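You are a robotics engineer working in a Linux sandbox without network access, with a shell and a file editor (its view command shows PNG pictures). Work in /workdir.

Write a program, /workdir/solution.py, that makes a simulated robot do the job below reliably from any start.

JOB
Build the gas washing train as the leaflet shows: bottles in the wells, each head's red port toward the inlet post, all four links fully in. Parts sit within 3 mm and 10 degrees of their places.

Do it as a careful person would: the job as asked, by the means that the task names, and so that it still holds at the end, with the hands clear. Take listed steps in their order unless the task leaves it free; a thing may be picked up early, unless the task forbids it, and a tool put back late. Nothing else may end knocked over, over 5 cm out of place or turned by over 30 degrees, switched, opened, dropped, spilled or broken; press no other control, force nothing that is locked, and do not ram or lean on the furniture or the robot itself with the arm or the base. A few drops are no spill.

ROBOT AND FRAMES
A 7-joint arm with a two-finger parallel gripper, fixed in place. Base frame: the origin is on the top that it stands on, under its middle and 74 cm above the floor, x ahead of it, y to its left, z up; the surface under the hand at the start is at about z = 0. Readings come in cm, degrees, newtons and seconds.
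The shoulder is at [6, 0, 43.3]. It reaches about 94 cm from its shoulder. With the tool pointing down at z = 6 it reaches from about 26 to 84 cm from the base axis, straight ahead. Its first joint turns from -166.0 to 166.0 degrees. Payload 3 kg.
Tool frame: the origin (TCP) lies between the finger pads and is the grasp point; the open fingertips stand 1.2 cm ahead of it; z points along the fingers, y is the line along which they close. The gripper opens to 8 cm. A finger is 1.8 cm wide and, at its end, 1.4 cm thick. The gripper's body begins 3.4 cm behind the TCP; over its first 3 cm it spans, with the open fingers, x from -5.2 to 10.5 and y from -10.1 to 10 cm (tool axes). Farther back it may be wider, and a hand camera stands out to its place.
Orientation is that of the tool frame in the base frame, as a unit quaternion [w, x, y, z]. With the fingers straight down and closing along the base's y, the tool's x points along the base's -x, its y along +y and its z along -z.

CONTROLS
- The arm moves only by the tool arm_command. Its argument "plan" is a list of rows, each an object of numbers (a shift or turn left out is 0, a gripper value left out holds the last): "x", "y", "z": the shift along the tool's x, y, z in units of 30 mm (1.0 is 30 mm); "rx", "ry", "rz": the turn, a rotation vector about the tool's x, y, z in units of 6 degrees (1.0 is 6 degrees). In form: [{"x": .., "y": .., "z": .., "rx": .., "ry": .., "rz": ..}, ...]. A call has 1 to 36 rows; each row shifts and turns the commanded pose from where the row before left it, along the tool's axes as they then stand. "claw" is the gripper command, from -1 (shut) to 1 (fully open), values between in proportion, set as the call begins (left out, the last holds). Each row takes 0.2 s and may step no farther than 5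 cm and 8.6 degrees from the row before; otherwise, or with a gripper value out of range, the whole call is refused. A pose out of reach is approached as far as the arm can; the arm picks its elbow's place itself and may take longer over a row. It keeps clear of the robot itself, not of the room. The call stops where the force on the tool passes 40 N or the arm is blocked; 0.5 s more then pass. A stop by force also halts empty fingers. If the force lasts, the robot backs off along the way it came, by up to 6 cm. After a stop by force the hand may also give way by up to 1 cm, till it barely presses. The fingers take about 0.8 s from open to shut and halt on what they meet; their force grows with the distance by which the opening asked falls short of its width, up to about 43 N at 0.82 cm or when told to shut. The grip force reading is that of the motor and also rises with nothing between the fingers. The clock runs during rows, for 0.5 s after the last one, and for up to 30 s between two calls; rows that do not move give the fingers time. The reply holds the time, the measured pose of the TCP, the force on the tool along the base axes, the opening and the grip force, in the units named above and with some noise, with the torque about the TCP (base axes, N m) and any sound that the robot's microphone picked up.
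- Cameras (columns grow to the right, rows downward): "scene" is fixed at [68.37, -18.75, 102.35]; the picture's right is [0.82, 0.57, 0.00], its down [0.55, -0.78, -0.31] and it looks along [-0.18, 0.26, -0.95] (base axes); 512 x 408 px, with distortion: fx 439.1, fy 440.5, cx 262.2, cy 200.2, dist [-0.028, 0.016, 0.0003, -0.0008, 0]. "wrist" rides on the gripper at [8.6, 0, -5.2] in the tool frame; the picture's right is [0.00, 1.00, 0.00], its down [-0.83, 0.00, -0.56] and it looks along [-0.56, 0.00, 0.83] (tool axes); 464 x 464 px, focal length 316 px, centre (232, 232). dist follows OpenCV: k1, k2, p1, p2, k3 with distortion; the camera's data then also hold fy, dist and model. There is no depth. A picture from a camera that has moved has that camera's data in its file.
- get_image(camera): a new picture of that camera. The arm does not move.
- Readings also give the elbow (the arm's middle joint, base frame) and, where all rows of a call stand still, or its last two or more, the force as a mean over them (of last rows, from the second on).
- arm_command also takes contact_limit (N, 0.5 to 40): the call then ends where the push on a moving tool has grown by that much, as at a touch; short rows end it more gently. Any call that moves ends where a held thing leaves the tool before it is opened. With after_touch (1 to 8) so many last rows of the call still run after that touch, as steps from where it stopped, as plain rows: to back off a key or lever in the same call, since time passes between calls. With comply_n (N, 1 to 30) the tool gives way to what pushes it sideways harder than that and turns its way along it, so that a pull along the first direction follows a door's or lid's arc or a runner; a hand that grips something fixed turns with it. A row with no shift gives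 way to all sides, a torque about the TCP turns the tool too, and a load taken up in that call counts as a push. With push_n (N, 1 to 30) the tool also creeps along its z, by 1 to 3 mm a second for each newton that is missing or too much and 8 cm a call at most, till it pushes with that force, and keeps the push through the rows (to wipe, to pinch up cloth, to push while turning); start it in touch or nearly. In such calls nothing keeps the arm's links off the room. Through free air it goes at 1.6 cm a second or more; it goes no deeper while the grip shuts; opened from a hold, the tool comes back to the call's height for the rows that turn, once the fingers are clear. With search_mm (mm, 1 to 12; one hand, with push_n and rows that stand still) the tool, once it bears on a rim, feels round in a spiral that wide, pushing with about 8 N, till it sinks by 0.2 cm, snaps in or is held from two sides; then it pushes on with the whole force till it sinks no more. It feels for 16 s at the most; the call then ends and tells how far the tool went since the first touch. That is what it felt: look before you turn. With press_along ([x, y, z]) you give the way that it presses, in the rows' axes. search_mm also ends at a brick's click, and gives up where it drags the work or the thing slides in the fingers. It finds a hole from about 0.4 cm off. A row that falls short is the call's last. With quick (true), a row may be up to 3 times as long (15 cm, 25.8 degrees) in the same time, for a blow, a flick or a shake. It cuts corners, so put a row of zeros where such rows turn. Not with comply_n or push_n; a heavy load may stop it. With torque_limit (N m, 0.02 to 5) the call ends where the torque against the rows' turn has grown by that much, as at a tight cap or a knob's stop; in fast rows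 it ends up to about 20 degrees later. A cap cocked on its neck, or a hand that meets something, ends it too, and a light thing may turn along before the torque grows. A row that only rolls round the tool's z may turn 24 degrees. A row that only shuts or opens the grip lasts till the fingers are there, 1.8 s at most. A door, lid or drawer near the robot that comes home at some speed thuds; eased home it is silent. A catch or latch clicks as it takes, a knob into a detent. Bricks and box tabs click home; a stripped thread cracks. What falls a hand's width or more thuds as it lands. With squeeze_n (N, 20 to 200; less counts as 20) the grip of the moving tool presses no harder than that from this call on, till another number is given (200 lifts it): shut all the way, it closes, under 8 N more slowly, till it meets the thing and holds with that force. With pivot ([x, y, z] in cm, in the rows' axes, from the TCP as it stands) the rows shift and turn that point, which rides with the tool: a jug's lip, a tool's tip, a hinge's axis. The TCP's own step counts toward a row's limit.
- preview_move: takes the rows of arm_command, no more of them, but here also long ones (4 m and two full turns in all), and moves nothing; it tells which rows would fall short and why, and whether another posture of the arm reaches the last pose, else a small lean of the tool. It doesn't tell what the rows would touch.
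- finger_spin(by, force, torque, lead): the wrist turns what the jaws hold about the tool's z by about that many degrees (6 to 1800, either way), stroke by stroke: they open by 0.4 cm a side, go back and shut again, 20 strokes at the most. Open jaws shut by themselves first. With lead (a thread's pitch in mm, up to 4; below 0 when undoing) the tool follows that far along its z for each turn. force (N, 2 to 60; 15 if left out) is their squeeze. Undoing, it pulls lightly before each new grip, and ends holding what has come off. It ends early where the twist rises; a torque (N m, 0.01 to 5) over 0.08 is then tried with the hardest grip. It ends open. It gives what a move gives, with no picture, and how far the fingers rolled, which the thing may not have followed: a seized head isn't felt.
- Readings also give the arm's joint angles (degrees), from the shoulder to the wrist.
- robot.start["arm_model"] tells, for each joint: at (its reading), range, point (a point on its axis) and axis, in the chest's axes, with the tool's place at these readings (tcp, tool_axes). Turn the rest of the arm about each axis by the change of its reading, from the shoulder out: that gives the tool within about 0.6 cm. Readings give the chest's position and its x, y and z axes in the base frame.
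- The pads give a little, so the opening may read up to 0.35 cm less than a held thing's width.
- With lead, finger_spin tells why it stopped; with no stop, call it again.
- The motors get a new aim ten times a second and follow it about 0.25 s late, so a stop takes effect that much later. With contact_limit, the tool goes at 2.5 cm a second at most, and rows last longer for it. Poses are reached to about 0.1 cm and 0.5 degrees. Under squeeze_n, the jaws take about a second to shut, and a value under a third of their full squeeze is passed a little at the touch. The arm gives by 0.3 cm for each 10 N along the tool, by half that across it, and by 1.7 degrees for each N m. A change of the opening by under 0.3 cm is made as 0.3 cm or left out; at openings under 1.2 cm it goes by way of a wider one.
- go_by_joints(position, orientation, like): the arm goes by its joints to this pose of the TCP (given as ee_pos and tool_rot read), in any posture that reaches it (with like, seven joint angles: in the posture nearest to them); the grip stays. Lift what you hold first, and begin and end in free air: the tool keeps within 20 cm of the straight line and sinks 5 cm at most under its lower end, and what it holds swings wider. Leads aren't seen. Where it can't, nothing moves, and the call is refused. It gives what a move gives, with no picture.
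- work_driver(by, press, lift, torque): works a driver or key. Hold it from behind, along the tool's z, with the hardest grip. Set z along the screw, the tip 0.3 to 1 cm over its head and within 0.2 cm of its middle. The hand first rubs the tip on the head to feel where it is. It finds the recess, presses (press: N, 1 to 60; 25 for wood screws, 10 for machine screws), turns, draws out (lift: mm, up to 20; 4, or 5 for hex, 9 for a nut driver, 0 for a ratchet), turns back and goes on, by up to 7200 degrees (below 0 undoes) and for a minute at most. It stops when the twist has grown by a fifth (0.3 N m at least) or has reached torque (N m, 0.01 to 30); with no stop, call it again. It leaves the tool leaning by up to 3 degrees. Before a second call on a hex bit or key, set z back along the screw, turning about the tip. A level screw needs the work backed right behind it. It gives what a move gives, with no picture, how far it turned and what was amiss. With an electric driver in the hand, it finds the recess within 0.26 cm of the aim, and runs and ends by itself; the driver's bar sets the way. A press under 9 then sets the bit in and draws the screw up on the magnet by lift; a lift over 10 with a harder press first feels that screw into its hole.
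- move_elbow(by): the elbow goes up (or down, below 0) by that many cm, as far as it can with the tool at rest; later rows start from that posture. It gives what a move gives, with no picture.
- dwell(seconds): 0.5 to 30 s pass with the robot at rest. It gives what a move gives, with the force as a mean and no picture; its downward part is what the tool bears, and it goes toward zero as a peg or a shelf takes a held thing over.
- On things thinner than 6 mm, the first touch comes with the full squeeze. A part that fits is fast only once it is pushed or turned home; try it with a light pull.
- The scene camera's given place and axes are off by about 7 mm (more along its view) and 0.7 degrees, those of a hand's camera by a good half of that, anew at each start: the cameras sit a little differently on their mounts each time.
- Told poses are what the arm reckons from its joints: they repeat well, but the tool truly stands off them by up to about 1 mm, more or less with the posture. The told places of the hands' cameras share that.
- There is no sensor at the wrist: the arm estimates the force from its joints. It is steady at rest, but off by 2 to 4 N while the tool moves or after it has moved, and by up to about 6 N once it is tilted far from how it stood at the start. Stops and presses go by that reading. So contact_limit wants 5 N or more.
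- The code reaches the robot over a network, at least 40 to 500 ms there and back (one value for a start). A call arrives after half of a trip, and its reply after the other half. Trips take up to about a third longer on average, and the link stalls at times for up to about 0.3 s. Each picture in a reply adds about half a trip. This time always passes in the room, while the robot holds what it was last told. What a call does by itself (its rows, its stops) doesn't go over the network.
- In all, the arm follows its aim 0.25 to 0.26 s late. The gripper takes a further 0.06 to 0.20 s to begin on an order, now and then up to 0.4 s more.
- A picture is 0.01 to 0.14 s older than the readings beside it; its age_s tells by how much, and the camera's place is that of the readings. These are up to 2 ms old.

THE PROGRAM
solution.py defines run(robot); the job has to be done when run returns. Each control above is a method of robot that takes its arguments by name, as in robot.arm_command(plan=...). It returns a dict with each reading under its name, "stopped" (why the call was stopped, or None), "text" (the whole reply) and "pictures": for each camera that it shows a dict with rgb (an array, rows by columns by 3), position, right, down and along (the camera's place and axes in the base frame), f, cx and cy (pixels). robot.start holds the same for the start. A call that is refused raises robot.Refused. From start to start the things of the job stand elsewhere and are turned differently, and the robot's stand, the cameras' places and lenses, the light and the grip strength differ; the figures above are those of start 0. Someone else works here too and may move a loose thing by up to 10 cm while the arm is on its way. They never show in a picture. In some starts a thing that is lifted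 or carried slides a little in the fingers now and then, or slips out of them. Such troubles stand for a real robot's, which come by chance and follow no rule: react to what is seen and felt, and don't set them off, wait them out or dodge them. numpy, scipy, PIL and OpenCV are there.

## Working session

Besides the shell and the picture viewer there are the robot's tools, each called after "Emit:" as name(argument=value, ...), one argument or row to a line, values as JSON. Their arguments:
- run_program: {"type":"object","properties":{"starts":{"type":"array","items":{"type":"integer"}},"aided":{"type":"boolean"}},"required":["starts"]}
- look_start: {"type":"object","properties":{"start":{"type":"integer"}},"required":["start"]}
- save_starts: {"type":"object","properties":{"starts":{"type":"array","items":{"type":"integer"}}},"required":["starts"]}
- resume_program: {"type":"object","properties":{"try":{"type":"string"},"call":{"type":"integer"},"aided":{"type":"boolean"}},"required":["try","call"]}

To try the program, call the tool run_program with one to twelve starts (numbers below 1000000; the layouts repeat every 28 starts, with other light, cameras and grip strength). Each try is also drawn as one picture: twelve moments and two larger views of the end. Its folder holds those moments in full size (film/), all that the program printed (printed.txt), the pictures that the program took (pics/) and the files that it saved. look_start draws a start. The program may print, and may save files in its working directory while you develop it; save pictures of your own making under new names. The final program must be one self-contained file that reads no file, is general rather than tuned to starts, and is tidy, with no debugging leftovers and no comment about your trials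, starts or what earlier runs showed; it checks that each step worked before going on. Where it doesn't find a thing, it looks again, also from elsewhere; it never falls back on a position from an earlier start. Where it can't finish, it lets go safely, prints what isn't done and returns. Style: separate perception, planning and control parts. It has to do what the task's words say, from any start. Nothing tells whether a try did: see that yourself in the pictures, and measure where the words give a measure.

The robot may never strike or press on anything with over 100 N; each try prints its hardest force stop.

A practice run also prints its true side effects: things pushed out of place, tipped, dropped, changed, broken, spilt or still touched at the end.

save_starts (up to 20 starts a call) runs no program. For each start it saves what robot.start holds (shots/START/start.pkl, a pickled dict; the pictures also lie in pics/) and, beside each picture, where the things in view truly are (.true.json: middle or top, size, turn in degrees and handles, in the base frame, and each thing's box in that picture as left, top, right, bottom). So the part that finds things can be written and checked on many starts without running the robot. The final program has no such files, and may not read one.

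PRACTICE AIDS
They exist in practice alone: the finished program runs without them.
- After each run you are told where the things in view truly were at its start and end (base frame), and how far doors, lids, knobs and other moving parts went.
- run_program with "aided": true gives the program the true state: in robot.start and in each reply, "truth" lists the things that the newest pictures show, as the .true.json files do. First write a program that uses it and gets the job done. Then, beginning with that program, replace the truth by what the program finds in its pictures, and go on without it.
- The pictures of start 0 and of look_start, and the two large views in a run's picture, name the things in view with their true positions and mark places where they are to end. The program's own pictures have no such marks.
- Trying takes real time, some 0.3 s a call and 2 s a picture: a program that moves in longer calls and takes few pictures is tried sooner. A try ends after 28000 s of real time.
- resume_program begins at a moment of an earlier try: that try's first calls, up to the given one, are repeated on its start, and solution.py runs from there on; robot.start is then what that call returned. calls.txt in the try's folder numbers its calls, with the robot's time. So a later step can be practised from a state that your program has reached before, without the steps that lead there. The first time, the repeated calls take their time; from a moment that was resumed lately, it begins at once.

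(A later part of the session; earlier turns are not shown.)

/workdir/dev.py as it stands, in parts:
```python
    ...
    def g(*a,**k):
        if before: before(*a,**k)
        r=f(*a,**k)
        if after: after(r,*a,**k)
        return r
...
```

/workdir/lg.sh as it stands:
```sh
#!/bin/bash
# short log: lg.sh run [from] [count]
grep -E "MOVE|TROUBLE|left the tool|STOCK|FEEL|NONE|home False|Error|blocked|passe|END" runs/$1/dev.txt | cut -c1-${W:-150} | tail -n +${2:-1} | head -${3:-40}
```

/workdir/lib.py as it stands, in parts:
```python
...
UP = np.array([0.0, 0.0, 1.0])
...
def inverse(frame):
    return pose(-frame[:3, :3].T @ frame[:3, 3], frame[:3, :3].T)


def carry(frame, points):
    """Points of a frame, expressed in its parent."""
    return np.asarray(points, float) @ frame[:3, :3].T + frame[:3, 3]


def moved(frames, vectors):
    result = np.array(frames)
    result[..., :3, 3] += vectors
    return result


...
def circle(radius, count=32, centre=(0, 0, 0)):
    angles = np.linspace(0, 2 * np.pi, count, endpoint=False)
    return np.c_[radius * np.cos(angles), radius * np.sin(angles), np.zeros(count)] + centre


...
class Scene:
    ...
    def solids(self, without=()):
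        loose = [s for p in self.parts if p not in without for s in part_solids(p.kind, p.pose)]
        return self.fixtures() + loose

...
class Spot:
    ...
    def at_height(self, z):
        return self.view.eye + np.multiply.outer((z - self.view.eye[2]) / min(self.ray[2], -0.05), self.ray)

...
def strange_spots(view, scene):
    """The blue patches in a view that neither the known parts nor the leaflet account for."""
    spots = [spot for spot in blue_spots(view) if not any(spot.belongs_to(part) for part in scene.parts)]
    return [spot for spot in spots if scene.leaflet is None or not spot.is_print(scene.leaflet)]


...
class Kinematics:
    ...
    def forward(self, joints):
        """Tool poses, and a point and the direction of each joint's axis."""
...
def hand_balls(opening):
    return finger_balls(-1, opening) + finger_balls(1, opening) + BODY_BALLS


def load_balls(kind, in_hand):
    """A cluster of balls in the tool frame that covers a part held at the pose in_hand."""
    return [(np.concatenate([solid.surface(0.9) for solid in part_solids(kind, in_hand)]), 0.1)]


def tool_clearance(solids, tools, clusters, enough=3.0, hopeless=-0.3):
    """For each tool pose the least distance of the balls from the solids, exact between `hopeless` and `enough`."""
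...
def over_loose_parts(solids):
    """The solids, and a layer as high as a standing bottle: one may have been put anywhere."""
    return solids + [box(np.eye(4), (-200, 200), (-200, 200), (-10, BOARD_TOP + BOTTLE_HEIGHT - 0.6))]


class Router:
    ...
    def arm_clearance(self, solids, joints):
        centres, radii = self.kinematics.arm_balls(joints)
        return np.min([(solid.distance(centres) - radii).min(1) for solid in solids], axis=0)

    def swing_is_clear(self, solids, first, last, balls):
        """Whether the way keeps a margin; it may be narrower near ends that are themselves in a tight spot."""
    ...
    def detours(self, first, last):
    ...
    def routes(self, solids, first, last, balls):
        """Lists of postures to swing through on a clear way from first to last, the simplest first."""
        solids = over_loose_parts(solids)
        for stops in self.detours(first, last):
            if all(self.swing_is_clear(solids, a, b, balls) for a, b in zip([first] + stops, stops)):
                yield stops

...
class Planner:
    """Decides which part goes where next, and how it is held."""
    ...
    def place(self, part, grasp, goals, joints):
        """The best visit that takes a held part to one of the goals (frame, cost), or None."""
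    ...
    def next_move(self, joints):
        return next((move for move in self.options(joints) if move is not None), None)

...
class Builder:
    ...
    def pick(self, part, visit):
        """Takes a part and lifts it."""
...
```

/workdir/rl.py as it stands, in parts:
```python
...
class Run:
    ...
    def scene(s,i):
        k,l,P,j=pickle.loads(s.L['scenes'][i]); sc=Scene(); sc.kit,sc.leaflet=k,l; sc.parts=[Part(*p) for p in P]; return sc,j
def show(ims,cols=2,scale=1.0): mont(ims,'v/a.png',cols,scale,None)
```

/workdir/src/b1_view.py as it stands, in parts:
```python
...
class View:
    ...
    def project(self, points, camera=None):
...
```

```bash
cd /workdir && grep -c REFUSED runs/018_*/dev.txt; grep -A12 "MOVE 3 " runs/018_start8/dev.txt | cut -c1-200; echo; sed -n '/MOVE 12 /,/MOVE none/p' runs/018_start0/dev.txt | cut -c1-190 | head -50; grep -A3 STOCK runs/018_start0/dev.txt | tail -22 | cut -c1-170
```

```text
runs/018_start0/dev.txt:2
runs/018_start10/dev.txt:3
runs/018_start14/dev.txt:615
runs/018_start8/dev.txt:1
 213.6 #108 MOVE 3 bottle (-26.70 -8.49 1.00 t0.0 y-42.8) SEAT (11.20 0.00 2.20 t0.0 y-165.0)  w3.2 lean 0/0 cost 1.8 0.5 cpu 1
 221.6 #112   confirm v34 bottle  [0.86 0.  ] d [0.02 0.02 0.  ] (-26.68 -8.49 1.00 t0.0 y-50.1) ERR[0.06 0.02 0.03] tt0
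 225.6 #114   confirm v35 bottle  [0.86 0.56] d [-0.06 -0.    0.  ] (-26.72 -8.45 1.00 t0.0 y-36.8) ERR[0.   0.02 0.03] tt0
 233.3 #118 TROUBLE no clear way was found
 233.3 #118 TROUBLE no clear way was found
 233.3 #118 TROUBLE no clear way was found
 233.3 #118 TROUBLE no clear way was found
 238.2 #120   held v36 [0.68 0.54] d [-0.02 -0.03 -0.04] rot [0. 0. 0.] ERR[0.06 0.01 0.08] tt1 w 3.11
 241.7 #122   held v37 [0.72 0.5 ] d [-0.01 -0.02 -0.01] rot [0. 0. 0.] ERR[0.07 0.01 0.02] tt0 w 3.11
 247.3 #124   stop: stopped in row 12: the force on the tool changed by as much as was asked; the commanded po F [1.7, 0.4, 2.7] w 3.11
 250.8 #127   confirm v38 bottle  [0.86 0.  ] d [0.03 0.06 0.  ] (-26.65 -8.43 1.00 t0.0 y-42.7) ERR[ 0.04 -0.02  0.03] tt0
 261.0 #134 STOCK 42 views; missing []
 261.0 #134     head (23.50 -12.35 11.40 t0.0 y19.5) level

 510.2 #296 MOVE 12 link (-5.89 10.34 1.92 t104.3 y-144.4) PARK (-20.35 4.01 1.64 t90.0 y-150.0) PINCH w4.4 lean 10/5 cost 2.2 0.8 cpu 10
 526.1 #300   confirm v78 link  [0.88 0.5 ] d [-0.02  0.04  0.  ] (-5.97 10.34 1.92 t104.3 y-145.5) ERR[0.07 0.01 0.21] tt101
 526.1 #300 TROUBLE something unknown is in the way
 532.8 #306 STOCK 82 views; missing []
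 532.8 #306     link (-5.91 10.32 1.82 t102.5 y-144.5) 
 532.8 #306 MOVE 13 link (-5.91 10.32 1.82 t102.5 y-144.5) PARK (-20.35 4.01 1.64 t90.0 y-150.0) PINCH w4.4 lean 14/1 cost 2.0 0.8 cpu 10
 547.4 #310   confirm v82 link  [0.88 0.58] d [ 0.02 -0.01  0.  ] (-5.92 10.28 1.82 t102.5 y-145.1) ERR[ 0.12 -0.03  0.18] tt101
 551.5 #312   confirm v83 link  [0.88 0.17] d [0.01 0.   0.  ] (-5.97 10.27 1.81 t102.4 y-145.9) ERR[ 0.09 -0.03  0.17] tt101
 557.9 #316   stop: stopped in row 4: the held thing left the tool; the commanded pose is now the measured one F [1.4, 1.4, -2.7] w 0.0
 557.9 #316   forget link (-6.02 10.24 8.63 t103.5 y-149.7)
 557.9 #316 TROUBLE the link is not in the fingers
 568.0 #325   forget link (-6.24 9.81 2.94 t121.0 y-160.1)
 582.5 #333 STOCK 90 views; missing []
 582.5 #333     link (-6.05 9.70 2.86 t117.0 y-158.2) 
 582.5 #333 MOVE none
 648.6 #361 MOVE none
 648.6 #361   forget link (-5.96 9.72 2.83 t116.1 y-157.3)
--
 682.0 #375 STOCK 108 views; missing []
 682.0 #375     link (-6.06 9.65 2.76 t115.5 y-158.2) 
 682.0 #375 MOVE none
 682.0 #375   forget link (-6.06 9.65 2.76 t115.5 y-158.2)
--
 715.5 #389 STOCK 114 views; missing []
 715.5 #389     link (-6.08 9.69 2.85 t116.9 y-157.6) 
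 715.5 #389 MOVE none
 715.5 #389   forget link (-6.08 9.69 2.85 t116.9 y-157.6)
--
 750.3 #403 STOCK 120 views; missing []
 750.3 #403     link (-6.05 9.70 2.86 t117.1 y-157.3) 
 750.3 #403 MOVE 19 link (-6.05 9.70 2.86 t117.1 y-157.3) PARK (-21.50 -16.80 1.64 t90.0 y180.0) PINCH w0.6 lean 28/3 cost 2.9 1.7 cpu 12
 768.2 #406   confirm v120 link  [0.69 0.36] d [0.   0.04 0.  ] (-6.05 9.74 2.86 t117.1 y-157.4) ERR[0.05 0.03 0.09] tt115
--
 816.5 #432 STOCK 127 views; missing []
 816.5 #432     link (-21.47 -16.51 1.64 t90.0 y-0.1) level
 816.5 #432 MOVE 20 link (-21.47 -16.51 1.64 t90.0 y-0.1) PARK (-21.50 -14.50 1.00 t0.0 y30.0)  w4.4 lean 32/58 cost 1.0 1.7 cpu 2
 825.2 #436   confirm v127 link  [0.88 0.31] d [-0.06  0.12  0.  ] (-21.58 -16.39 1.64 t90.0 y-0.8) ERR[-0.02  0.09 -0.01] tt90
```

```bash
cd /workdir && for s in 10 14; do echo == $s; W=170 ./lg.sh 018_start$s 1 200 | grep -v "SEAT.*cost [012]" | head -34; done; cat rl.py
```

```text
== 10
  65.9 #35 STOCK 16 views; missing []
 142.8 #53   FEEL [54.48  8.51  9.36]
 332.1 #126   FEEL [48.66  8.61  9.4 ]
 567.2 #234 MOVE 9 link (6.72 -5.68 1.00 t0.0 y165.6) PARK (-18.00 9.00 1.00 t0.0 y-0.0) PINCH w0.6 lean 24/24 cost 3.0 1.8 cpu 11
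 657.6 #272 STOCK 71 views; missing []
 657.6 #272 MOVE 10 link (0.41 -5.90 1.00 t0.0 y16.0) PARK (-18.00 -7.50 1.00 t0.0 y30.0) PINCH w4.4 lean 18/18 cost 2.3 1.1 cpu 11
 723.0 #299 STOCK 78 views; missing []
 756.9 #320 MOVE 12 link (7.22 -17.63 1.64 t90.0 y47.4) PARK (-21.50 -8.70 1.64 t90.0 y180.0) PINCH w0.6 lean 2/1 cost 3.2 1.8 cpu 20
 804.5 #336 TROUBLE something unknown is in the way
 817.7 #344 TROUBLE something unknown is in the way
 829.9 #351 TROUBLE something unknown is in the way
 838.9 #356 TROUBLE something unknown is in the way
 842.7 #359 TROUBLE something unknown is in the way
 874.2 #374 STOCK 95 views; missing []
 883.2 #380 STOCK 98 views; missing []
 883.2 #380 MOVE 13 link (6.38 -17.84 1.05 t66.9 y-155.5) PARK (-23.80 -14.50 1.64 t90.0 y90.0) PINCH w0.6 lean 16/40 cost 3.1 1.7 cpu 19
 950.3 #406 STOCK 105 views; missing []
 950.3 #406 MOVE 14 link (-23.77 -14.55 1.64 t90.0 y-90.0) PARK (-21.50 -14.50 1.00 t0.0 y60.0)  w4.4 lean 48/42 cost 3.8 1.4 cpu 10
1010.9 #432 TROUBLE something unknown is in the way
1020.6 #438 STOCK 114 views; missing []
1053.4 #457 MOVE none
1053.4 #457 TROUBLE no way was found to go on
1087.7 #470 STOCK 125 views; missing []
1087.7 #470 MOVE none
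1087.7 #470 TROUBLE no way was found to go on
1123.3 #483 STOCK 131 views; missing []
1123.3 #483 MOVE none
1123.3 #483 TROUBLE no way was found to go on
1160.0 #496 STOCK 137 views; missing []
1160.0 #496 MOVE none
1160.0 #496 TROUBLE no way was found to go on
1197.1 #509 STOCK 143 views; missing []
1197.1 #509 MOVE none
1197.1 #509 TROUBLE no way was found to go on
== 14
  53.5 #37 STOCK 16 views; missing []
  53.5 #37 MOVE 0 link (4.20 -7.62 1.00 t0.0 y-1.1) PARK (-18.00 9.00 1.00 t0.0 y150.0)  w1.3 lean 0/0 cost 0.4 1.0 cpu 11
 125.9 #67 TROUBLE no clear way was found
 125.9 #67 TROUBLE no clear way was found
 125.9 #67 TROUBLE no clear way was found
 125.9 #67 TROUBLE no clear way was found
 149.7 #83 STOCK 29 views; missing []
 538.6 #327 MOVE 13 link (11.61 11.61 1.14 t93.2 y115.7) PARK (-21.50 3.70 1.64 t90.0 y180.0) PINCH w1.8 lean 12/6 cost 2.3 1.5 cpu 10
 601.8 #356 STOCK 91 views; missing []
 601.8 #356 MOVE 14 link (-21.67 3.67 1.64 t90.0 y-0.7) PARK (-21.50 -14.50 1.00 t0.0 y30.0)  w4.4 lean 32/58 cost 1.4 2.1 cpu 2
 629.3 #372 TROUBLE no clear way was found
 629.3 #372 TROUBLE no clear way was found
 629.3 #372 TROUBLE no clear way was found
 629.3 #372 TROUBLE no clear way was found
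 662.8 #391 STOCK 99 views; missing []
 662.8 #391 MOVE 15 link (-21.68 3.77 1.64 t90.0 y-0.1) PARK (-21.50 -14.50 1.00 t0.0 y30.0)  w4.4 lean 32/58 cost 1.4 2.1 cpu 2
 689.1 #407 TROUBLE no clear way was found
 689.1 #407 TROUBLE no clear way was found
 689.1 #407 TROUBLE no clear way was found
 689.1 #407 TROUBLE no clear way was found
 707.6 #418 STOCK 104 views; missing []
 707.6 #418 MOVE 16 link (-21.80 3.57 1.64 t90.0 y-1.3) PARK (-21.50 -14.50 1.00 t0.0 y30.0)  w4.4 lean 32/58 cost 0.9 2.1 cpu 2
 740.9 #428 TROUBLE no clear way was found
 740.9 #428 TROUBLE no clear way was found
 740.9 #428 TROUBLE no clear way was found
 740.9 #428 TROUBLE no clear way was found
 774.2 #447 STOCK 112 views; missing []
 774.2 #447 MOVE 17 link (-21.91 3.56 1.64 t90.0 y-1.2) PARK (-21.50 -14.50 1.00 t0.0 y30.0)  w4.4 lean 32/58 cost 1.4 2.1 cpu 2
 800.5 #463 TROUBLE no clear way was found
 800.5 #463 TROUBLE no clear way was found
 800.5 #463 TROUBLE no clear way was found
 800.5 #463 TROUBLE no clear way was found
 818.2 #474 STOCK 117 views; missing []
 818.2 #474 MOVE 18 link (-21.88 3.39 1.64 t90.0 y-1.0) PARK (-21.50 -14.50 1.00 t0.0 y30.0)  w4.4 lean 32/58 cost 0.9 2.1 cpu 2
from draw import *
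import glob
class Run:
    def __init__(s,name):
        s.dir=sorted(glob.glob(f'/workdir/runs/{name}*'),key=len)[0] if not name.startswith('/') else name
        s.L=L=pickle.load(open(s.dir+'/log.pkl','rb')); s.cam=HandCamera.__new__(HandCamera); s.cam.mount=L['mount']; s.cam.error=L['error']
        s.K=Kinematics(L['start']); s.R=Router(s.K)
    def v(s,i):
        p,pos,w,t=s.L['views'][i]; v=s.cam.view(p,pos,w); v.rgb=p['rgb']; v.truth=t; v.index=i; return v
    def scene(s,i):
        k,l,P,j=pickle.loads(s.L['scenes'][i]); sc=Scene(); sc.kit,sc.leaflet=k,l; sc.parts=[Part(*p) for p in P]; return sc,j
def show(ims,cols=2,scale=1.0): mont(ims,'v/a.png',cols,scale,None)
```

```bash
cd /workdir && grep REFUSED runs/018_start14/dev.txt | awk '{print}' | cut -c1-230 | sed -n '1,14p;120,130p'; grep REFUSED runs/018_start{0,10,8}/dev.txt | cut -c1-250; grep -h -m2 -i "refus" runs/018_start14/calls.txt | cut -c1-500
```

```text
 177.8 #95   REFUSED [-22, 15, 38, 145, 113, -14, 43] -> [-11, 17, 25, 142, 77, -2, 10] [54.54  4.38 20.37] it found no way there; nothing moved
 222.1 #120   REFUSED [-15, 12, 48, 149, 116, -10, 61] -> [-7, 17, 31, 141, 80, 3, 26] [53.02 15.28 20.83] it found no way there; nothing moved
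 299.7 #166   REFUSED [-57, 8, 65, 158, 116, -10, 60] -> [-31, 7, 40, 154, 81, 1, 35] [47.48 -0.21 21.27] it found no way there; nothing moved
 610.1 #359   REFUSED [84, 19, -46, 156, 10, 56, 7] -> [150, 52, -100, 158, 29, 62, 105] [32.8  14.74 28.  ] it found no way there; nothing moved
 612.2 #360   REFUSED [117, 34, -73, 157, 18, 59, 57] -> [150, 52, -100, 158, 29, 62, 105] [32.8  14.74 28.  ] it found no way there; nothing moved
 613.7 #361   REFUSED [133, 44, -86, 158, 25, 61, 80] -> [150, 52, -100, 158, 29, 62, 105] [32.8  14.74 28.  ] it found no way there; nothing moved
 629.3 #372   REFUSED [140, 55, -89, 153, 35, 59, 102] -> [157, 57, -117, 153, 18, 76, 102] [32.77 14.73 38.  ] it found no way there; nothing moved
 629.3 #372   REFUSED [140, 55, -89, 153, 35, 59, 102] -> [148, 56, -103, 153, 27, 67, 102] [34.56 16.01 31.78] it found no way there; nothing moved
 629.3 #372   REFUSED [140, 55, -89, 153, 35, 59, 102] -> [144, 56, -96, 153, 31, 63, 102] [35.08 16.23 28.46] it found no way there; nothing moved
 629.3 #372   REFUSED [140, 55, -89, 153, 35, 59, 102] -> [149, 58, -111, 148, 21, 75, 99] [35.31 16.18 38.  ] it found no way there; nothing moved
 629.3 #372   REFUSED [140, 55, -89, 153, 35, 59, 102] -> [145, 57, -100, 151, 28, 67, 101] [35.81 16.61 31.36] it found no way there; nothing moved
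 629.3 #372   REFUSED [140, 55, -89, 153, 35, 59, 102] -> [142, 56, -94, 152, 31, 63, 101] [35.68 16.49 28.15] it found no way there; nothing moved
 629.3 #372   REFUSED [140, 55, -89, 153, 35, 59, 102] -> [149, 58, -111, 148, 21, 75, 99] [35.31 16.18 38.  ] it found no way there; nothing moved
 629.3 #372   REFUSED [140, 55, -89, 153, 35, 59, 102] -> [145, 57, -100, 151, 28, 67, 101] [35.81 16.61 31.36] it found no way there; nothing moved
 707.6 #418   REFUSED [142, 55, -89, 156, 37, 57, 101] -> [143, 55, -91, 156, 36, 59, 101] [34.17 15.64 25.2 ] it found no way there; nothing moved
 707.6 #418   REFUSED [142, 55, -89, 156, 37, 57, 101] -> [152, 60, -114, 151, 22, 75, 98] [34.13 15.62 38.  ] it found no way there; nothing moved
 707.6 #418   REFUSED [142, 55, -89, 156, 37, 57, 101] -> [147, 57, -101, 153, 30, 66, 100] [34.73 16.08 30.91] it found no way there; nothing moved
 707.6 #418   REFUSED [142, 55, -89, 156, 37, 57, 101] -> [145, 56, -95, 155, 33, 62, 101] [34.57 15.95 27.51] it found no way there; nothing moved
 707.6 #418   REFUSED [142, 55, -89, 156, 37, 57, 101] -> [152, 60, -114, 151, 22, 75, 98] [34.13 15.62 38.  ] it found no way there; nothing moved
 707.6 #418   REFUSED [142, 55, -89, 156, 37, 57, 101] -> [147, 57, -101, 153, 30, 66, 100] [34.73 16.08 30.91] it found no way there; nothing moved
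 707.6 #418   REFUSED [142, 55, -89, 156, 37, 57, 101] -> [145, 56, -95, 155, 33, 62, 101] [34.57 15.95 27.51] it found no way there; nothing moved
 707.6 #418   REFUSED [142, 55, -89, 156, 37, 57, 101] -> [146, 56, -95, 156, 34, 61, 101] [34.13 15.62 27.28] it found no way there; nothing moved
 707.6 #418   REFUSED [142, 55, -89, 156, 37, 57, 101] -> [144, 55, -92, 156, 35, 59, 101] [34.16 15.63 25.77] it found no way there; nothing moved
 707.6 #418   REFUSED [142, 55, -89, 156, 37, 57, 101] -> [143, 55, -90, 156, 36, 58, 101] [34.15 15.63 25.02] it found no way there; nothing moved
 707.6 #418   REFUSED [142, 55, -89, 156, 37, 57, 101] -> [146, 56, -96, 156, 33, 62, 101] [34.13 15.62 28.  ] it found no way there; nothing moved
runs/018_start0/dev.txt: 228.9 #114   REFUSED [-19, 16, 36, 141, 116, -10, 50] -> [-9, 22, 25, 132, 79, 4, 20] [60.77  9.57 21.39] it found no way there; nothing moved
runs/018_start0/dev.txt: 273.0 #139   REFUSED [-45, 15, 47, 142, 119, -6, 46] -> [-27, 23, 32, 128, 81, 9, 18] [64.03  1.79 23.01] it found no way there; nothing moved
runs/018_start10/dev.txt: 188.5 #69   REFUSED [-51, 11, 59, 152, 116, -8, 56] -> [-31, 16, 39, 143, 80, 3, 22] [54.44  2.61 21.23] it found no way there; nothing moved
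runs/018_start10/dev.txt: 296.0 #114   REFUSED [-52, 8, 48, 154, 121, -11, 50] -> [-31, 8, 32, 152, 80, 1, 33] [48.15 -6.29 21.45] it found no way there; nothing moved
runs/018_start10/dev.txt: 983.6 #418   REFUSED [-5, 12, -3, 146, -6, 71, -4] -> [-22, 19, 4, 147, 9, 56, -175] [33.96 -6.38 13.86] it found no way there; nothing moved
runs/018_start8/dev.txt: 380.7 #198   REFUSED [-1, 22, 40, 134, 112, -11, 45] -> [18, 28, 26, 122, 76, 7, 16] [53.67 38.72 21.84] it found no way there; nothing moved
```

```bash
cd /workdir && export OMP_NUM_THREADS=1 && cat > t17.py <<'EOF'
from rl import *
r=Run('018_start8'); sc,q=r.scene(3); P=Planner(r.R,sc); m=P.next_move(q); g=m.pick.grasp
print(m.part.kind,m.pick.joints.round(),m.place.joints.round(), r.K.forward(m.pick.joints)[0][0][:3,3])
sol=over_loose_parts(sc.solids(without=[m.part])); balls=hand_balls(g.opening)+load_balls('bottle',inverse(g.hold))
print(next(r.R.routes(sc.solids(without=[m.part]),m.pick.joints,m.place.joints,balls),None))
for stops in r.R.detours(m.pick.joints,m.place.joints):
    for a,b in zip([m.pick.joints]+stops,stops):
        share=np.linspace(0,1,12); J=a+share[:,None]*(b-a)
        print(r.R.swing_is_clear(sol,a,b,balls),r.R.arm_clearance(sol,J).round(1),tool_clearance(sol,r.K.forward(J)[0],balls).round(1))
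    print()
EOF
python3 t17.py | head -30; sed -n '112,122p' runs/018_start8/calls.txt | cut -c1-260
```

```text
bottle [  74.   18.  -38.  147. -150.  -22. -173.] [  47.   40.    5.   99.   -5.   41. -185.] [26.65 19.8  17.73]
None
False [ 9.2 10.  10.8 11.1 11.1 11.1 11.3 11.2 11.2 11.2 11.2 11.3] [1.4 0.5 0.4 0.9 1.7 2.5 3.  3.  2.8 2.2 1.7 1.6]

True [9.2 9.2 9.3 9.3 9.3 9.3 9.3 9.3 9.4 9.4 9.4 9.4] [1.4 1.7 2.  2.3 2.5 2.8 3.  3.  3.  3.  3.  3. ]
False [ 9.4 10.1 10.5 10.3 10.2 10.2 10.4 10.7 11.2 11.2 11.2 11.3] [3.  3.  1.1 3.  3.  3.  3.  3.  3.  3.  2.2 1.6]

False [ 9.2 10.  10.8 11.2 11.2 11.3 11.3 11.3 11.2 11.2 11.2 11.2] [1.4 0.6 0.7 1.5 2.6 3.  3.  3.  3.  3.  3.  3. ]
True [11.2 11.2 11.2 11.2 11.2 11.2 11.2 11.2 11.2 11.3 11.3 11.3] [3.  3.  3.  3.  3.  2.9 2.7 2.6 2.5 2.2 1.9 1.6]

True [9.2 9.2 9.3 9.3 9.3 9.3 9.3 9.3 9.4 9.4 9.4 9.4] [1.4 1.7 2.  2.3 2.5 2.8 3.  3.  3.  3.  3.  3. ]
False [ 9.4 10.1 10.7 10.5 10.4 10.5 10.7 11.  11.3 11.2 11.2 11.2] [3.  3.  1.2 3.  3.  3.  3.  3.  3.  3.  3.  3. ]
True [11.2 11.2 11.2 11.2 11.2 11.2 11.2 11.2 11.2 11.3 11.3 11.3] [3.  3.  3.  3.  3.  2.9 2.7 2.6 2.5 2.2 1.9 1.6]

True [9.2 9.2 9.2 9.2 9.2 9.2 9.2 9.2 9.2 9.2 9.2 9.2] [1.4 1.4 1.4 1.4 1.4 1.4 1.4 1.4 1.4 1.4 1.4 1.4]
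False [ 9.2 10.  10.8 11.1 11.1 11.1 11.3 11.2 11.2 11.2 11.2 11.3] [1.4 0.5 0.4 0.9 1.7 2.5 3.  3.  2.8 2.2 1.7 1.6]

False [ 9.2 10.  10.8 11.6 11.6 11.6 11.5 11.4 11.4 11.3 11.3 11.3] [1.4 0.9 1.5 3.  3.  3.  3.  3.  3.  3.  3.  3. ]
True [11.3 11.2 11.2 11.2 11.2 11.2 11.2 11.2 11.2 11.2 11.2 11.3] [3.  3.  3.  3.  3.  3.  3.  3.  3.  3.  2.5 1.6]

True [9.2 9.2 9.2 9.2 9.2 9.2 9.2 9.2 9.2 9.2 9.2 9.2] [1.4 1.4 1.4 1.4 1.4 1.4 1.4 1.4 1.4 1.4 1.4 1.4]
False [ 9.2 10.  10.8 11.6 11.6 11.6 11.5 11.4 11.4 11.3 11.3 11.3] [1.4 0.9 1.5 3.  3.  3.  3.  3.  3.  3.  3.  3. ]
True [11.3 11.2 11.2 11.2 11.2 11.2 11.2 11.2 11.2 11.2 11.2 11.3] [3.  3.  3.  3.  3.  3.  3.  3.  3.  3.  2.5 1.6]

True [9.2 9.2 9.2 9.2 9.2 9.2 9.2 9.2 9.2 9.2 9.2 9.2] [1.4 1.4 1.4 1.4 1.4 1.4 1.4 1.4 1.4 1.4 1.4 1.4]
False [ 9.2 10.  10.8 11.1 11.1 11.1 11.3 11.2 11.2 11.2 11.2 11.3] [1.4 0.5 0.4 0.9 1.7 2.5 3.  3.  2.8 2.2 1.7 1.6]

False [ 9.2 10.1 11.  11.8 11.8 11.7 11.7 11.7 11.6 11.6 10.4  9.3] [1.4 1.3 2.8 3.  3.  3.  3.  3.  3.  3.  3.  3. ]
True [ 9.3  9.4  9.7 10.1 10.7 11.3 11.2 11.2 11.2 11.2 11.2 11.3] [3.  3.  3.  3.  3.  3.  3.  3.  3.  3.  3.  1.6]

112 222.0 s get_image
113 225.6 s arm_command
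114 225.9 s get_image
115 227.6 s arm_command
116 229.7 s arm_command
117 231.2 s arm_command
118 233.3 s arm_command
119 238.2 s go_by_joints
120 238.5 s get_image
121 241.7 s arm_command
122 242.1 s get_image
```

```bash
cd /workdir && export OMP_NUM_THREADS=1 && sed -n '/MOVE 9 /,/MOVE none/p' runs/018_start10/dev.txt | grep -v "ring\|stop: stopped in row" | cut -c1-160 | head -80
```

```text
 567.2 #234 MOVE 9 link (6.72 -5.68 1.00 t0.0 y165.6) PARK (-18.00 9.00 1.00 t0.0 y-0.0) PINCH w0.6 lean 24/24 cost 3.0 1.8 cpu 11
 586.2 #238   confirm v61 link  [0.76 0.33] d [-0.07  0.04  0.  ] (6.65 -5.64 1.00 t0.0 y167.2) ERR[-0.15 -0.01 -0.09] tt0
 590.5 #240   confirm v62 link  [0.82 0.61] d [ 0.01 -0.02  0.  ] (6.65 -5.67 1.00 t0.0 y167.1) ERR[-0.14 -0.03 -0.09] tt0
 622.0 #256   forget link (-18.00 9.00 1.00 t0.0 y-0.0)
 625.0 #257   POSTURE [33, 4, 0, 165, 67, 15, -38] got [26, 4, 6, 165, 66, 14, -37]
 637.4 #263   forget link (-18.58 4.73 5.57 t179.4 y172.6)
 649.5 #269   POSTURE [22, 2, -1, 156, -6, 33, -97] got [16, 2, 5, 157, -7, 32, -97]
 657.6 #272 STOCK 71 views; missing []
 657.6 #272     link (0.41 -5.90 1.00 t0.0 y16.0) level
 657.6 #272     link (7.22 -17.63 1.64 t90.0 y47.4) level
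 657.6 #272     link (-18.59 4.75 5.54 t178.9 y-7.6) 
 657.6 #272 MOVE 10 link (0.41 -5.90 1.00 t0.0 y16.0) PARK (-18.00 -7.50 1.00 t0.0 y30.0) PINCH w4.4 lean 18/18 cost 2.3 1.1 cpu 11
 677.9 #277   confirm v71 link  [0.88 0.33] d [-0.02  0.01  0.  ] (0.39 -5.89 1.00 t0.0 y15.7) ERR[-0.   -0.04 -0.09] tt0
 682.2 #279   confirm v72 link  [0.88 0.31] d [-0.   -0.03  0.  ] (0.39 -5.91 1.00 t0.0 y15.3) ERR[-0.   -0.07 -0.09] tt0
 708.6 #292   forget link (-18.00 -7.50 1.00 t0.0 y30.0)
 723.0 #299 STOCK 78 views; missing []
 723.0 #299     link (7.22 -17.63 1.64 t90.0 y47.4) level
 723.0 #299     link (-18.59 4.75 5.54 t178.9 y-7.6) 
 723.0 #299     link (-17.96 -7.55 1.00 t0.0 y-144.9) level
 723.0 #299 MOVE 11 link (-17.96 -7.55 1.00 t0.0 y-144.9) SEAT (2.80 0.00 11.60 t0.0 y-0.0)  w1.3 lean 0/0 cost 1.0 0.2 cpu 0
 731.2 #303   confirm v78 link  [0.79 0.  ] d [0.01 0.02 0.  ] (-17.95 -7.53 1.00 t0.0 y-145.2) ERR[ 0.05  0.05 -0.09] tt0
 735.2 #305   confirm v79 link  [0.79 0.69] d [-0.02  0.01  0.  ] (-17.96 -7.52 1.00 t0.0 y-145.4) ERR[ 0.04  0.06 -0.09] tt0
 746.0 #312   held v80 [0.53 0.5 ] d [ 0.   -0.02  0.01] rot [0. 0. 0.] ERR[ 0.04  0.07 -0.03] tt0 w 1.25
 746.0 #312   seat at (2.78 -0.02 11.60 t0.0 y0.0)
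 749.7 #315   held v81 [0.53 0.47] d [ 0.01 -0.01 -0.  ] rot [ 0. -0.  0.] ERR[ 0.09  0.04 -0.01] tt0 w 1.25
 754.0 #317   home True off [ 0.05  0.01 -0.01] F [-1.7  0.8  0.3]
 756.9 #320   confirm v82 link  [0.82 0.69] d [0.04 0.04 0.  ] (2.82 0.01 11.60 t0.0 y-0.9) ERR[ 0.03 -0.04 -0.09] tt0
 756.9 #320 MOVE 12 link (7.22 -17.63 1.64 t90.0 y47.4) PARK (-21.50 -8.70 1.64 t90.0 y180.0) PINCH w0.6 lean 2/1 cost 3.2 1.8 cpu 20
 783.7 #324   confirm v83 link  [0.88 0.33] d [-0.01 -0.03  0.  ] (7.22 -17.66 1.64 t90.0 y47.6) ERR[ 0.04 -0.   -0.1 ] tt90
 788.0 #326   confirm v84 link HIDDEN [0.71 0.25] d [-0.02  0.04  0.  ] (7.11 -17.70 1.64 t90.0 y45.6) ERR[-0.01  0.01 -0.1 ] tt90
 804.5 #336 TROUBLE something unknown is in the way
 817.7 #344 TROUBLE something unknown is in the way
 829.9 #351 TROUBLE something unknown is in the way
 838.9 #356 TROUBLE something unknown is in the way
 842.7 #359 TROUBLE something unknown is in the way
 859.1 #367   forget link (6.67 -17.28 1.64 t90.2 y28.8)
 874.2 #374 STOCK 95 views; missing []
 874.2 #374     link (-18.59 4.75 5.54 t178.9 y-7.6) 
 874.2 #374     link (6.38 -17.84 1.05 t66.9 y-155.5) 
 883.2 #380 STOCK 98 views; missing []
 883.2 #380     link (-18.59 4.75 5.54 t178.9 y-7.6) 
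 883.2 #380     link (6.38 -17.84 1.05 t66.9 y-155.5) 
 883.2 #380 MOVE 13 link (6.38 -17.84 1.05 t66.9 y-155.5) PARK (-23.80 -14.50 1.64 t90.0 y90.0) PINCH w0.6 lean 16/40 cost 3.1 1.7 cpu 19
 907.0 #383   confirm v98 link  [0.74 0.58] d [ 0.   -0.03  0.  ] (6.40 -17.86 1.05 t66.9 y-155.2) ERR[ 0.02  0.01 -0.  ] tt67
 911.7 #385   confirm v99 link HIDDEN [0.44 0.68] d [-0.02  0.02  0.  ] (6.39 -17.80 1.03 t66.7 y-154.7) ERR[ 0.    0.06 -0.02] tt67
 939.7 #399   forget link (-23.80 -14.50 1.64 t90.0 y90.0)
 950.3 #406 STOCK 105 views; missing []
 950.3 #406     link (-18.59 4.75 5.54 t178.9 y-7.6) 
 950.3 #406     link (-23.77 -14.55 1.64 t90.0 y-90.0) level
 950.3 #406 MOVE 14 link (-23.77 -14.55 1.64 t90.0 y-90.0) PARK (-21.50 -14.50 1.00 t0.0 y60.0)  w4.4 lean 48/42 cost 3.8 1.4 cpu 10
 965.5 #408   POSTURE [-5, 0, -3, 145, -6, 83, -5] got [-15, 0, 7, 145, -6, 83, -5]
 969.6 #411   confirm v105 link  [0.74 0.67] d [ 0.02 -0.03  0.  ] (-23.75 -14.54 1.64 t90.0 y-90.8) ERR[-0.01 -0.09 -0.1 ] tt90
 973.9 #413   confirm v106 link  [0.88 0.5 ] d [-0.03  0.03  0.  ] (-23.78 -14.54 1.64 t90.0 y-90.3) ERR[-0.04 -0.07 -0.1 ] tt90
 983.6 #418   REFUSED [-5, 12, -3, 146, -6, 71, -4] -> [-22, 19, 4, 147, 9, 56, -175] [33.96 -6.38 13.86] it found no way there; nothing moved
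 990.1 #421   held v107 [0.72 0.42] d [ 0.03 -0.    0.03] rot [-0.  0. -0.] ERR[ 0.01  0.06 -0.04] tt0 w 4.26
 994.3 #423   held v108 [0.83 0.74] d [-0.03  0.01 -0.04] rot [0. 0. 0.] ERR[-0.06  0.1   0.01] tt1 w 4.26
1003.1 #428   confirm v109 link  [0.82 0.38] d [0.03 0.03 0.  ] (-21.47 -14.47 1.00 t0.0 y58.4) ERR[ 0.01  0.01 -0.09] tt0
1003.1 #428 MOVE 15 link (-21.47 -14.47 1.00 t0.0 y58.4) SEAT (-2.80 0.00 11.60 t0.0 y-0.0)  w1.3 lean 0/0 cost 1.5 0.3 cpu 0
1010.9 #432   confirm v110 link  [0.76 0.25] d [ 0.07 -0.03  0.  ] (-21.40 -14.50 1.00 t0.0 y58.4) ERR[ 0.08 -0.02 -0.09] tt0
1010.9 #432 TROUBLE something unknown is in the way
1014.4 #434   POSTURE [-7, 1, 4, 146, 22, 40, -83] got [2, 1, -5, 146, 23, 40, -84]
1020.6 #438 STOCK 114 views; missing []
1020.6 #438     link (-18.59 4.75 5.54 t178.9 y-7.6) 
1020.6 #438     link (-21.40 -14.50 1.00 t0.0 y58.4) level
1020.6 #438 MOVE 16 link (-21.40 -14.50 1.00 t0.0 y58.4) SEAT (-2.80 0.00 11.60 t0.0 y-0.0)  w1.3 lean 0/0 cost 1.4 0.3 cpu 0
1025.8 #441   confirm v114 link  [0.76 0.67] d [-0.03 -0.07  0.  ] (-21.43 -14.57 1.00 t0.0 y58.6) ERR[ 0.06 -0.09 -0.09] tt0
1031.7 #443   confirm v115 link  [0.79 0.75] d [-0.    0.05  0.  ] (-21.44 -14.53 1.00 t0.0 y59.2) ERR[ 0.05 -0.04 -0.09] tt0
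1042.5 #449   held v116 [0.53 0.72] d [-0.01 -0.06 -0.01] rot [-0. -0. -0.] ERR[0.05 0.02 0.01] tt0 w 1.25
1042.5 #449   seat at (-2.80 0.04 11.60 t0.0 y-0.4)
1046.4 #452   held v117 [0.53 0.44] d [ 0.   -0.01  0.  ] rot [0. 0. 0.] ERR[-0.   -0.01  0.04] tt0 w 1.25
1050.3 #454   home True off [ 0.03  0.02 -0.  ] F [-0.3  0.7 -0.4]
1053.4 #457   confirm v118 link  [0.82 0.69] d [0.04 0.02 0.  ] (-2.75 0.06 11.60 t0.0 y-1.1) ERR[ 0.06  0.01 -0.09] tt0
1053.4 #457 MOVE none
```

```bash
cd /workdir && export OMP_NUM_THREADS=1 && cat > t18.py <<'EOF'
from rl import *
import sys
ims=[]
for a in sys.argv[1:]:
    n,vs=a.split(':'); r=Run(n)
    for i in map(int,vs.split(',')):
        v=r.v(i); im=np.ascontiguousarray(v.rgb[...,::-1]); cv2.putText(im,f'{n[4:]} v{i}',(5,20),0,0.6,(0,255,255),2); ims.append(im)
        print(i,[(t['name'][:6],np.round(carry(inverse(r.L['kit']),t['centre']),1).tolist(),t['tilt']) for t in (v.truth or []) if 'link' in t['name'] and t['centre'][2]<13.5])
show(ims,4 if len(ims)>6 else 3,0.8)
EOF
python3 t18.py 018_start10:62,63,64,65,85,86,87,110
```

```text
62 [('tube l', [0.4, -5.8, 3.3], 0), ('tube l', [6.8, -5.6, 3.3], 0), ('tube l', [5.5, -16.1, 1.7], 90)]
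63 [('tube l', [0.4, -5.8, 3.3], 0), ('tube l', [-18.0, 8.9, 12.5], 6), ('tube l', [5.5, -16.1, 1.7], 90)]
64 [('tube l', [0.4, -5.8, 3.3], 0), ('tube l', [-17.9, 9.0, 6.7], 6), ('tube l', [5.5, -16.1, 1.7], 90)]
65 [('tube l', [0.4, -5.8, 3.3], 0), ('tube l', [-18.6, 4.7, 3.3], 180), ('tube l', [5.5, -16.1, 1.7], 90)]
85 [('tube l', [-18.6, 4.7, 3.3], 180), ('tube l', [-20.5, -10.7, 10.1], 112)]
86 [('tube l', [-18.6, 4.7, 3.3], 180), ('tube l', [-26.0, -2.7, 10.1], 111)]
87 [('tube l', [-18.6, 4.7, 3.3], 180), ('tube l', [-26.1, 6.2, 10.0], 111)]
110 [('tube l', [-18.6, 4.7, 3.3], 180), ('tube l', [-21.5, -14.5, 3.3], 0)]
```

View /workdir/v/a.png

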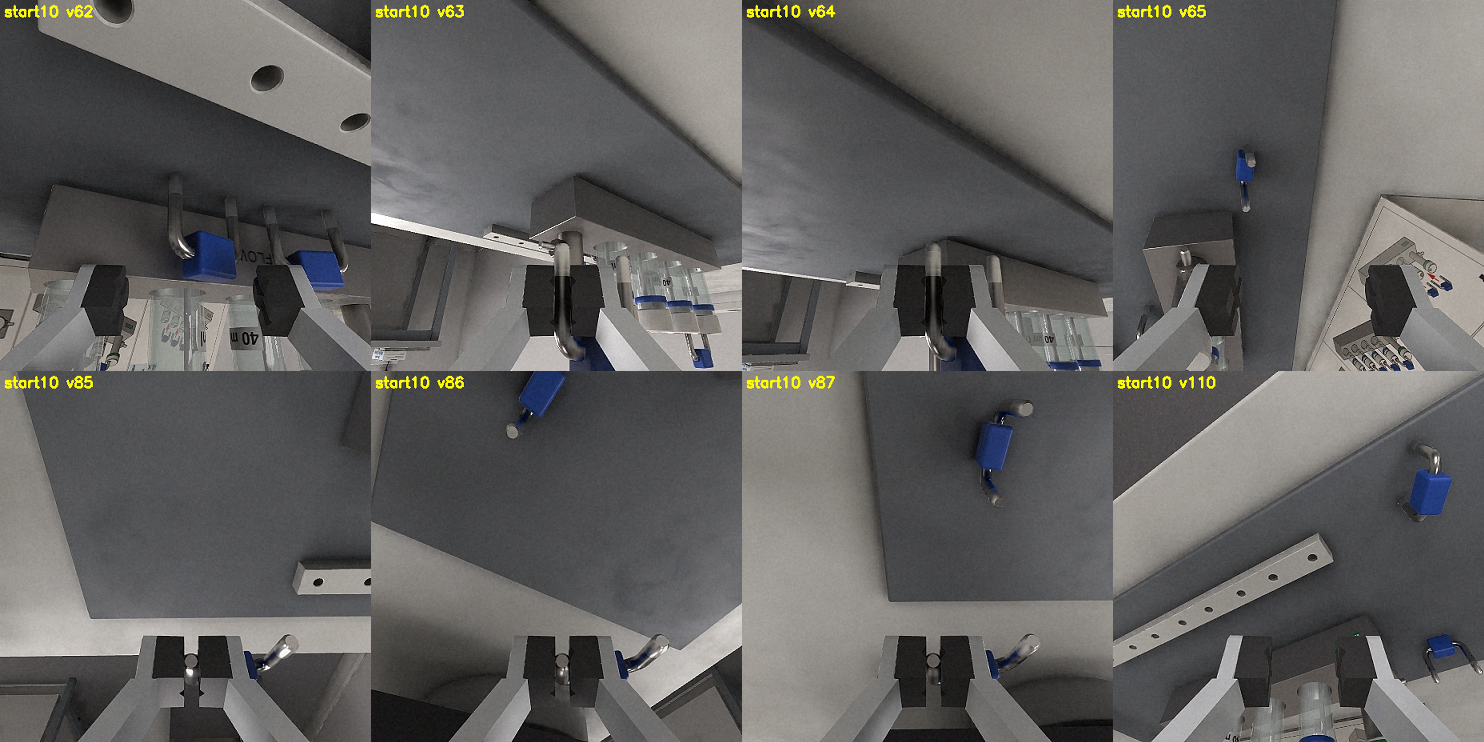

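```bash
cd /workdir && export OMP_NUM_THREADS=1 && cat > t19.py <<'EOF'
from rl import *
ims=[]
for n,i,k in (('018_start10',110,15),('018_start0',78,12)):
    r=Run(n); v=r.v(i); sc,q=r.scene(k); im=np.ascontiguousarray(v.rgb[...,::-1])
    for s in strange_spots(v,sc):
        p=v.project(s.at_height(2.5)); cv2.circle(im,tuple(p.astype(int).tolist()),12,(0,0,255),1); print(n,p,s.length*316,s.thickness*316,carry(inverse(sc.kit),s.at_height(2.5)))
    ims.append(im)
r=Run('018_start0')
for i in (83,84,120,121): ims.append(np.ascontiguousarray(r.v(i).rgb[...,::-1]))
show(ims,3,0.9)
EOF
python3 t19.py; sed -n '313,318p' runs/018_start0/calls.txt
```

```text
018_start10 [394.37 357.16] 12.139453887939453 2.819999933242798 [-16.93   4.85   2.54]
018_start0 [206. 238.] 10.0 2.819999933242798 [-5.55 12.23  2.45]
313 552.8 s arm_command
314 554.6 s arm_command
315 556.5 s arm_command
316 557.9 s arm_command
317 559.9 s arm_command
318 560.9 s arm_command
```

View /workdir/v/a.png

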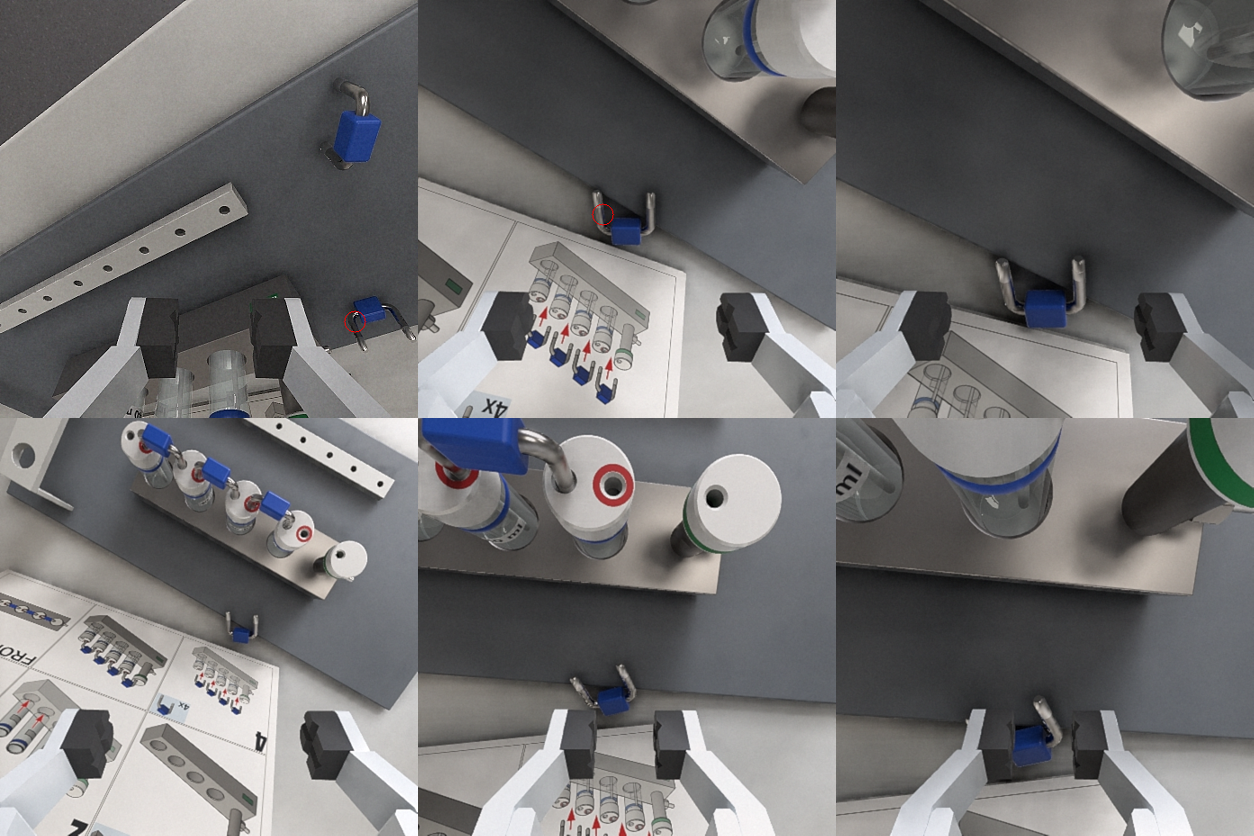

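```bash
cd /workdir && export OMP_NUM_THREADS=1 && cat > t19.py <<'EOF'
from rl import *
r=Run('018_start0'); v=r.v(83)
e=[e for e in r.L['events'] if e[1]==83][0]; P=e[4]
T=moved(v.tool,-3.5*UP); H=inverse(T)@P
for x in (-1.9,1.9):
    print([carry(H,(x,0,z)).round(2).tolist() for z in (0,1,2,2.9)])
print(carry(H,(0,0,3.6)), T[:3,3])
EOF
python3 t19.py; ls runs/018_start0; ls runs/018_start0/film | head -20
```

```text
[[-0.2, -1.84, 0.89], [-1.2, -1.75, 0.87], [-2.19, -1.67, 0.86], [-3.09, -1.59, 0.84]]
[[0.13, 1.94, 0.68], [-0.87, 2.03, 0.67], [-1.87, 2.11, 0.65], [-2.76, 2.19, 0.63]]
[-3.62  0.36  0.72] [53.57 24.06  2.63]
calls.txt
dev.txt
film
film.png
log.pkl
pics
printed.txt
solution.py
00_0s.png
01_19s.png
02_83s.png
03_108s.png
04_149s.png
05_211s.png
06_269s.png
07_372s.png
08_459s.png
09_576s.png
10_808s.png
11_891s.png
```

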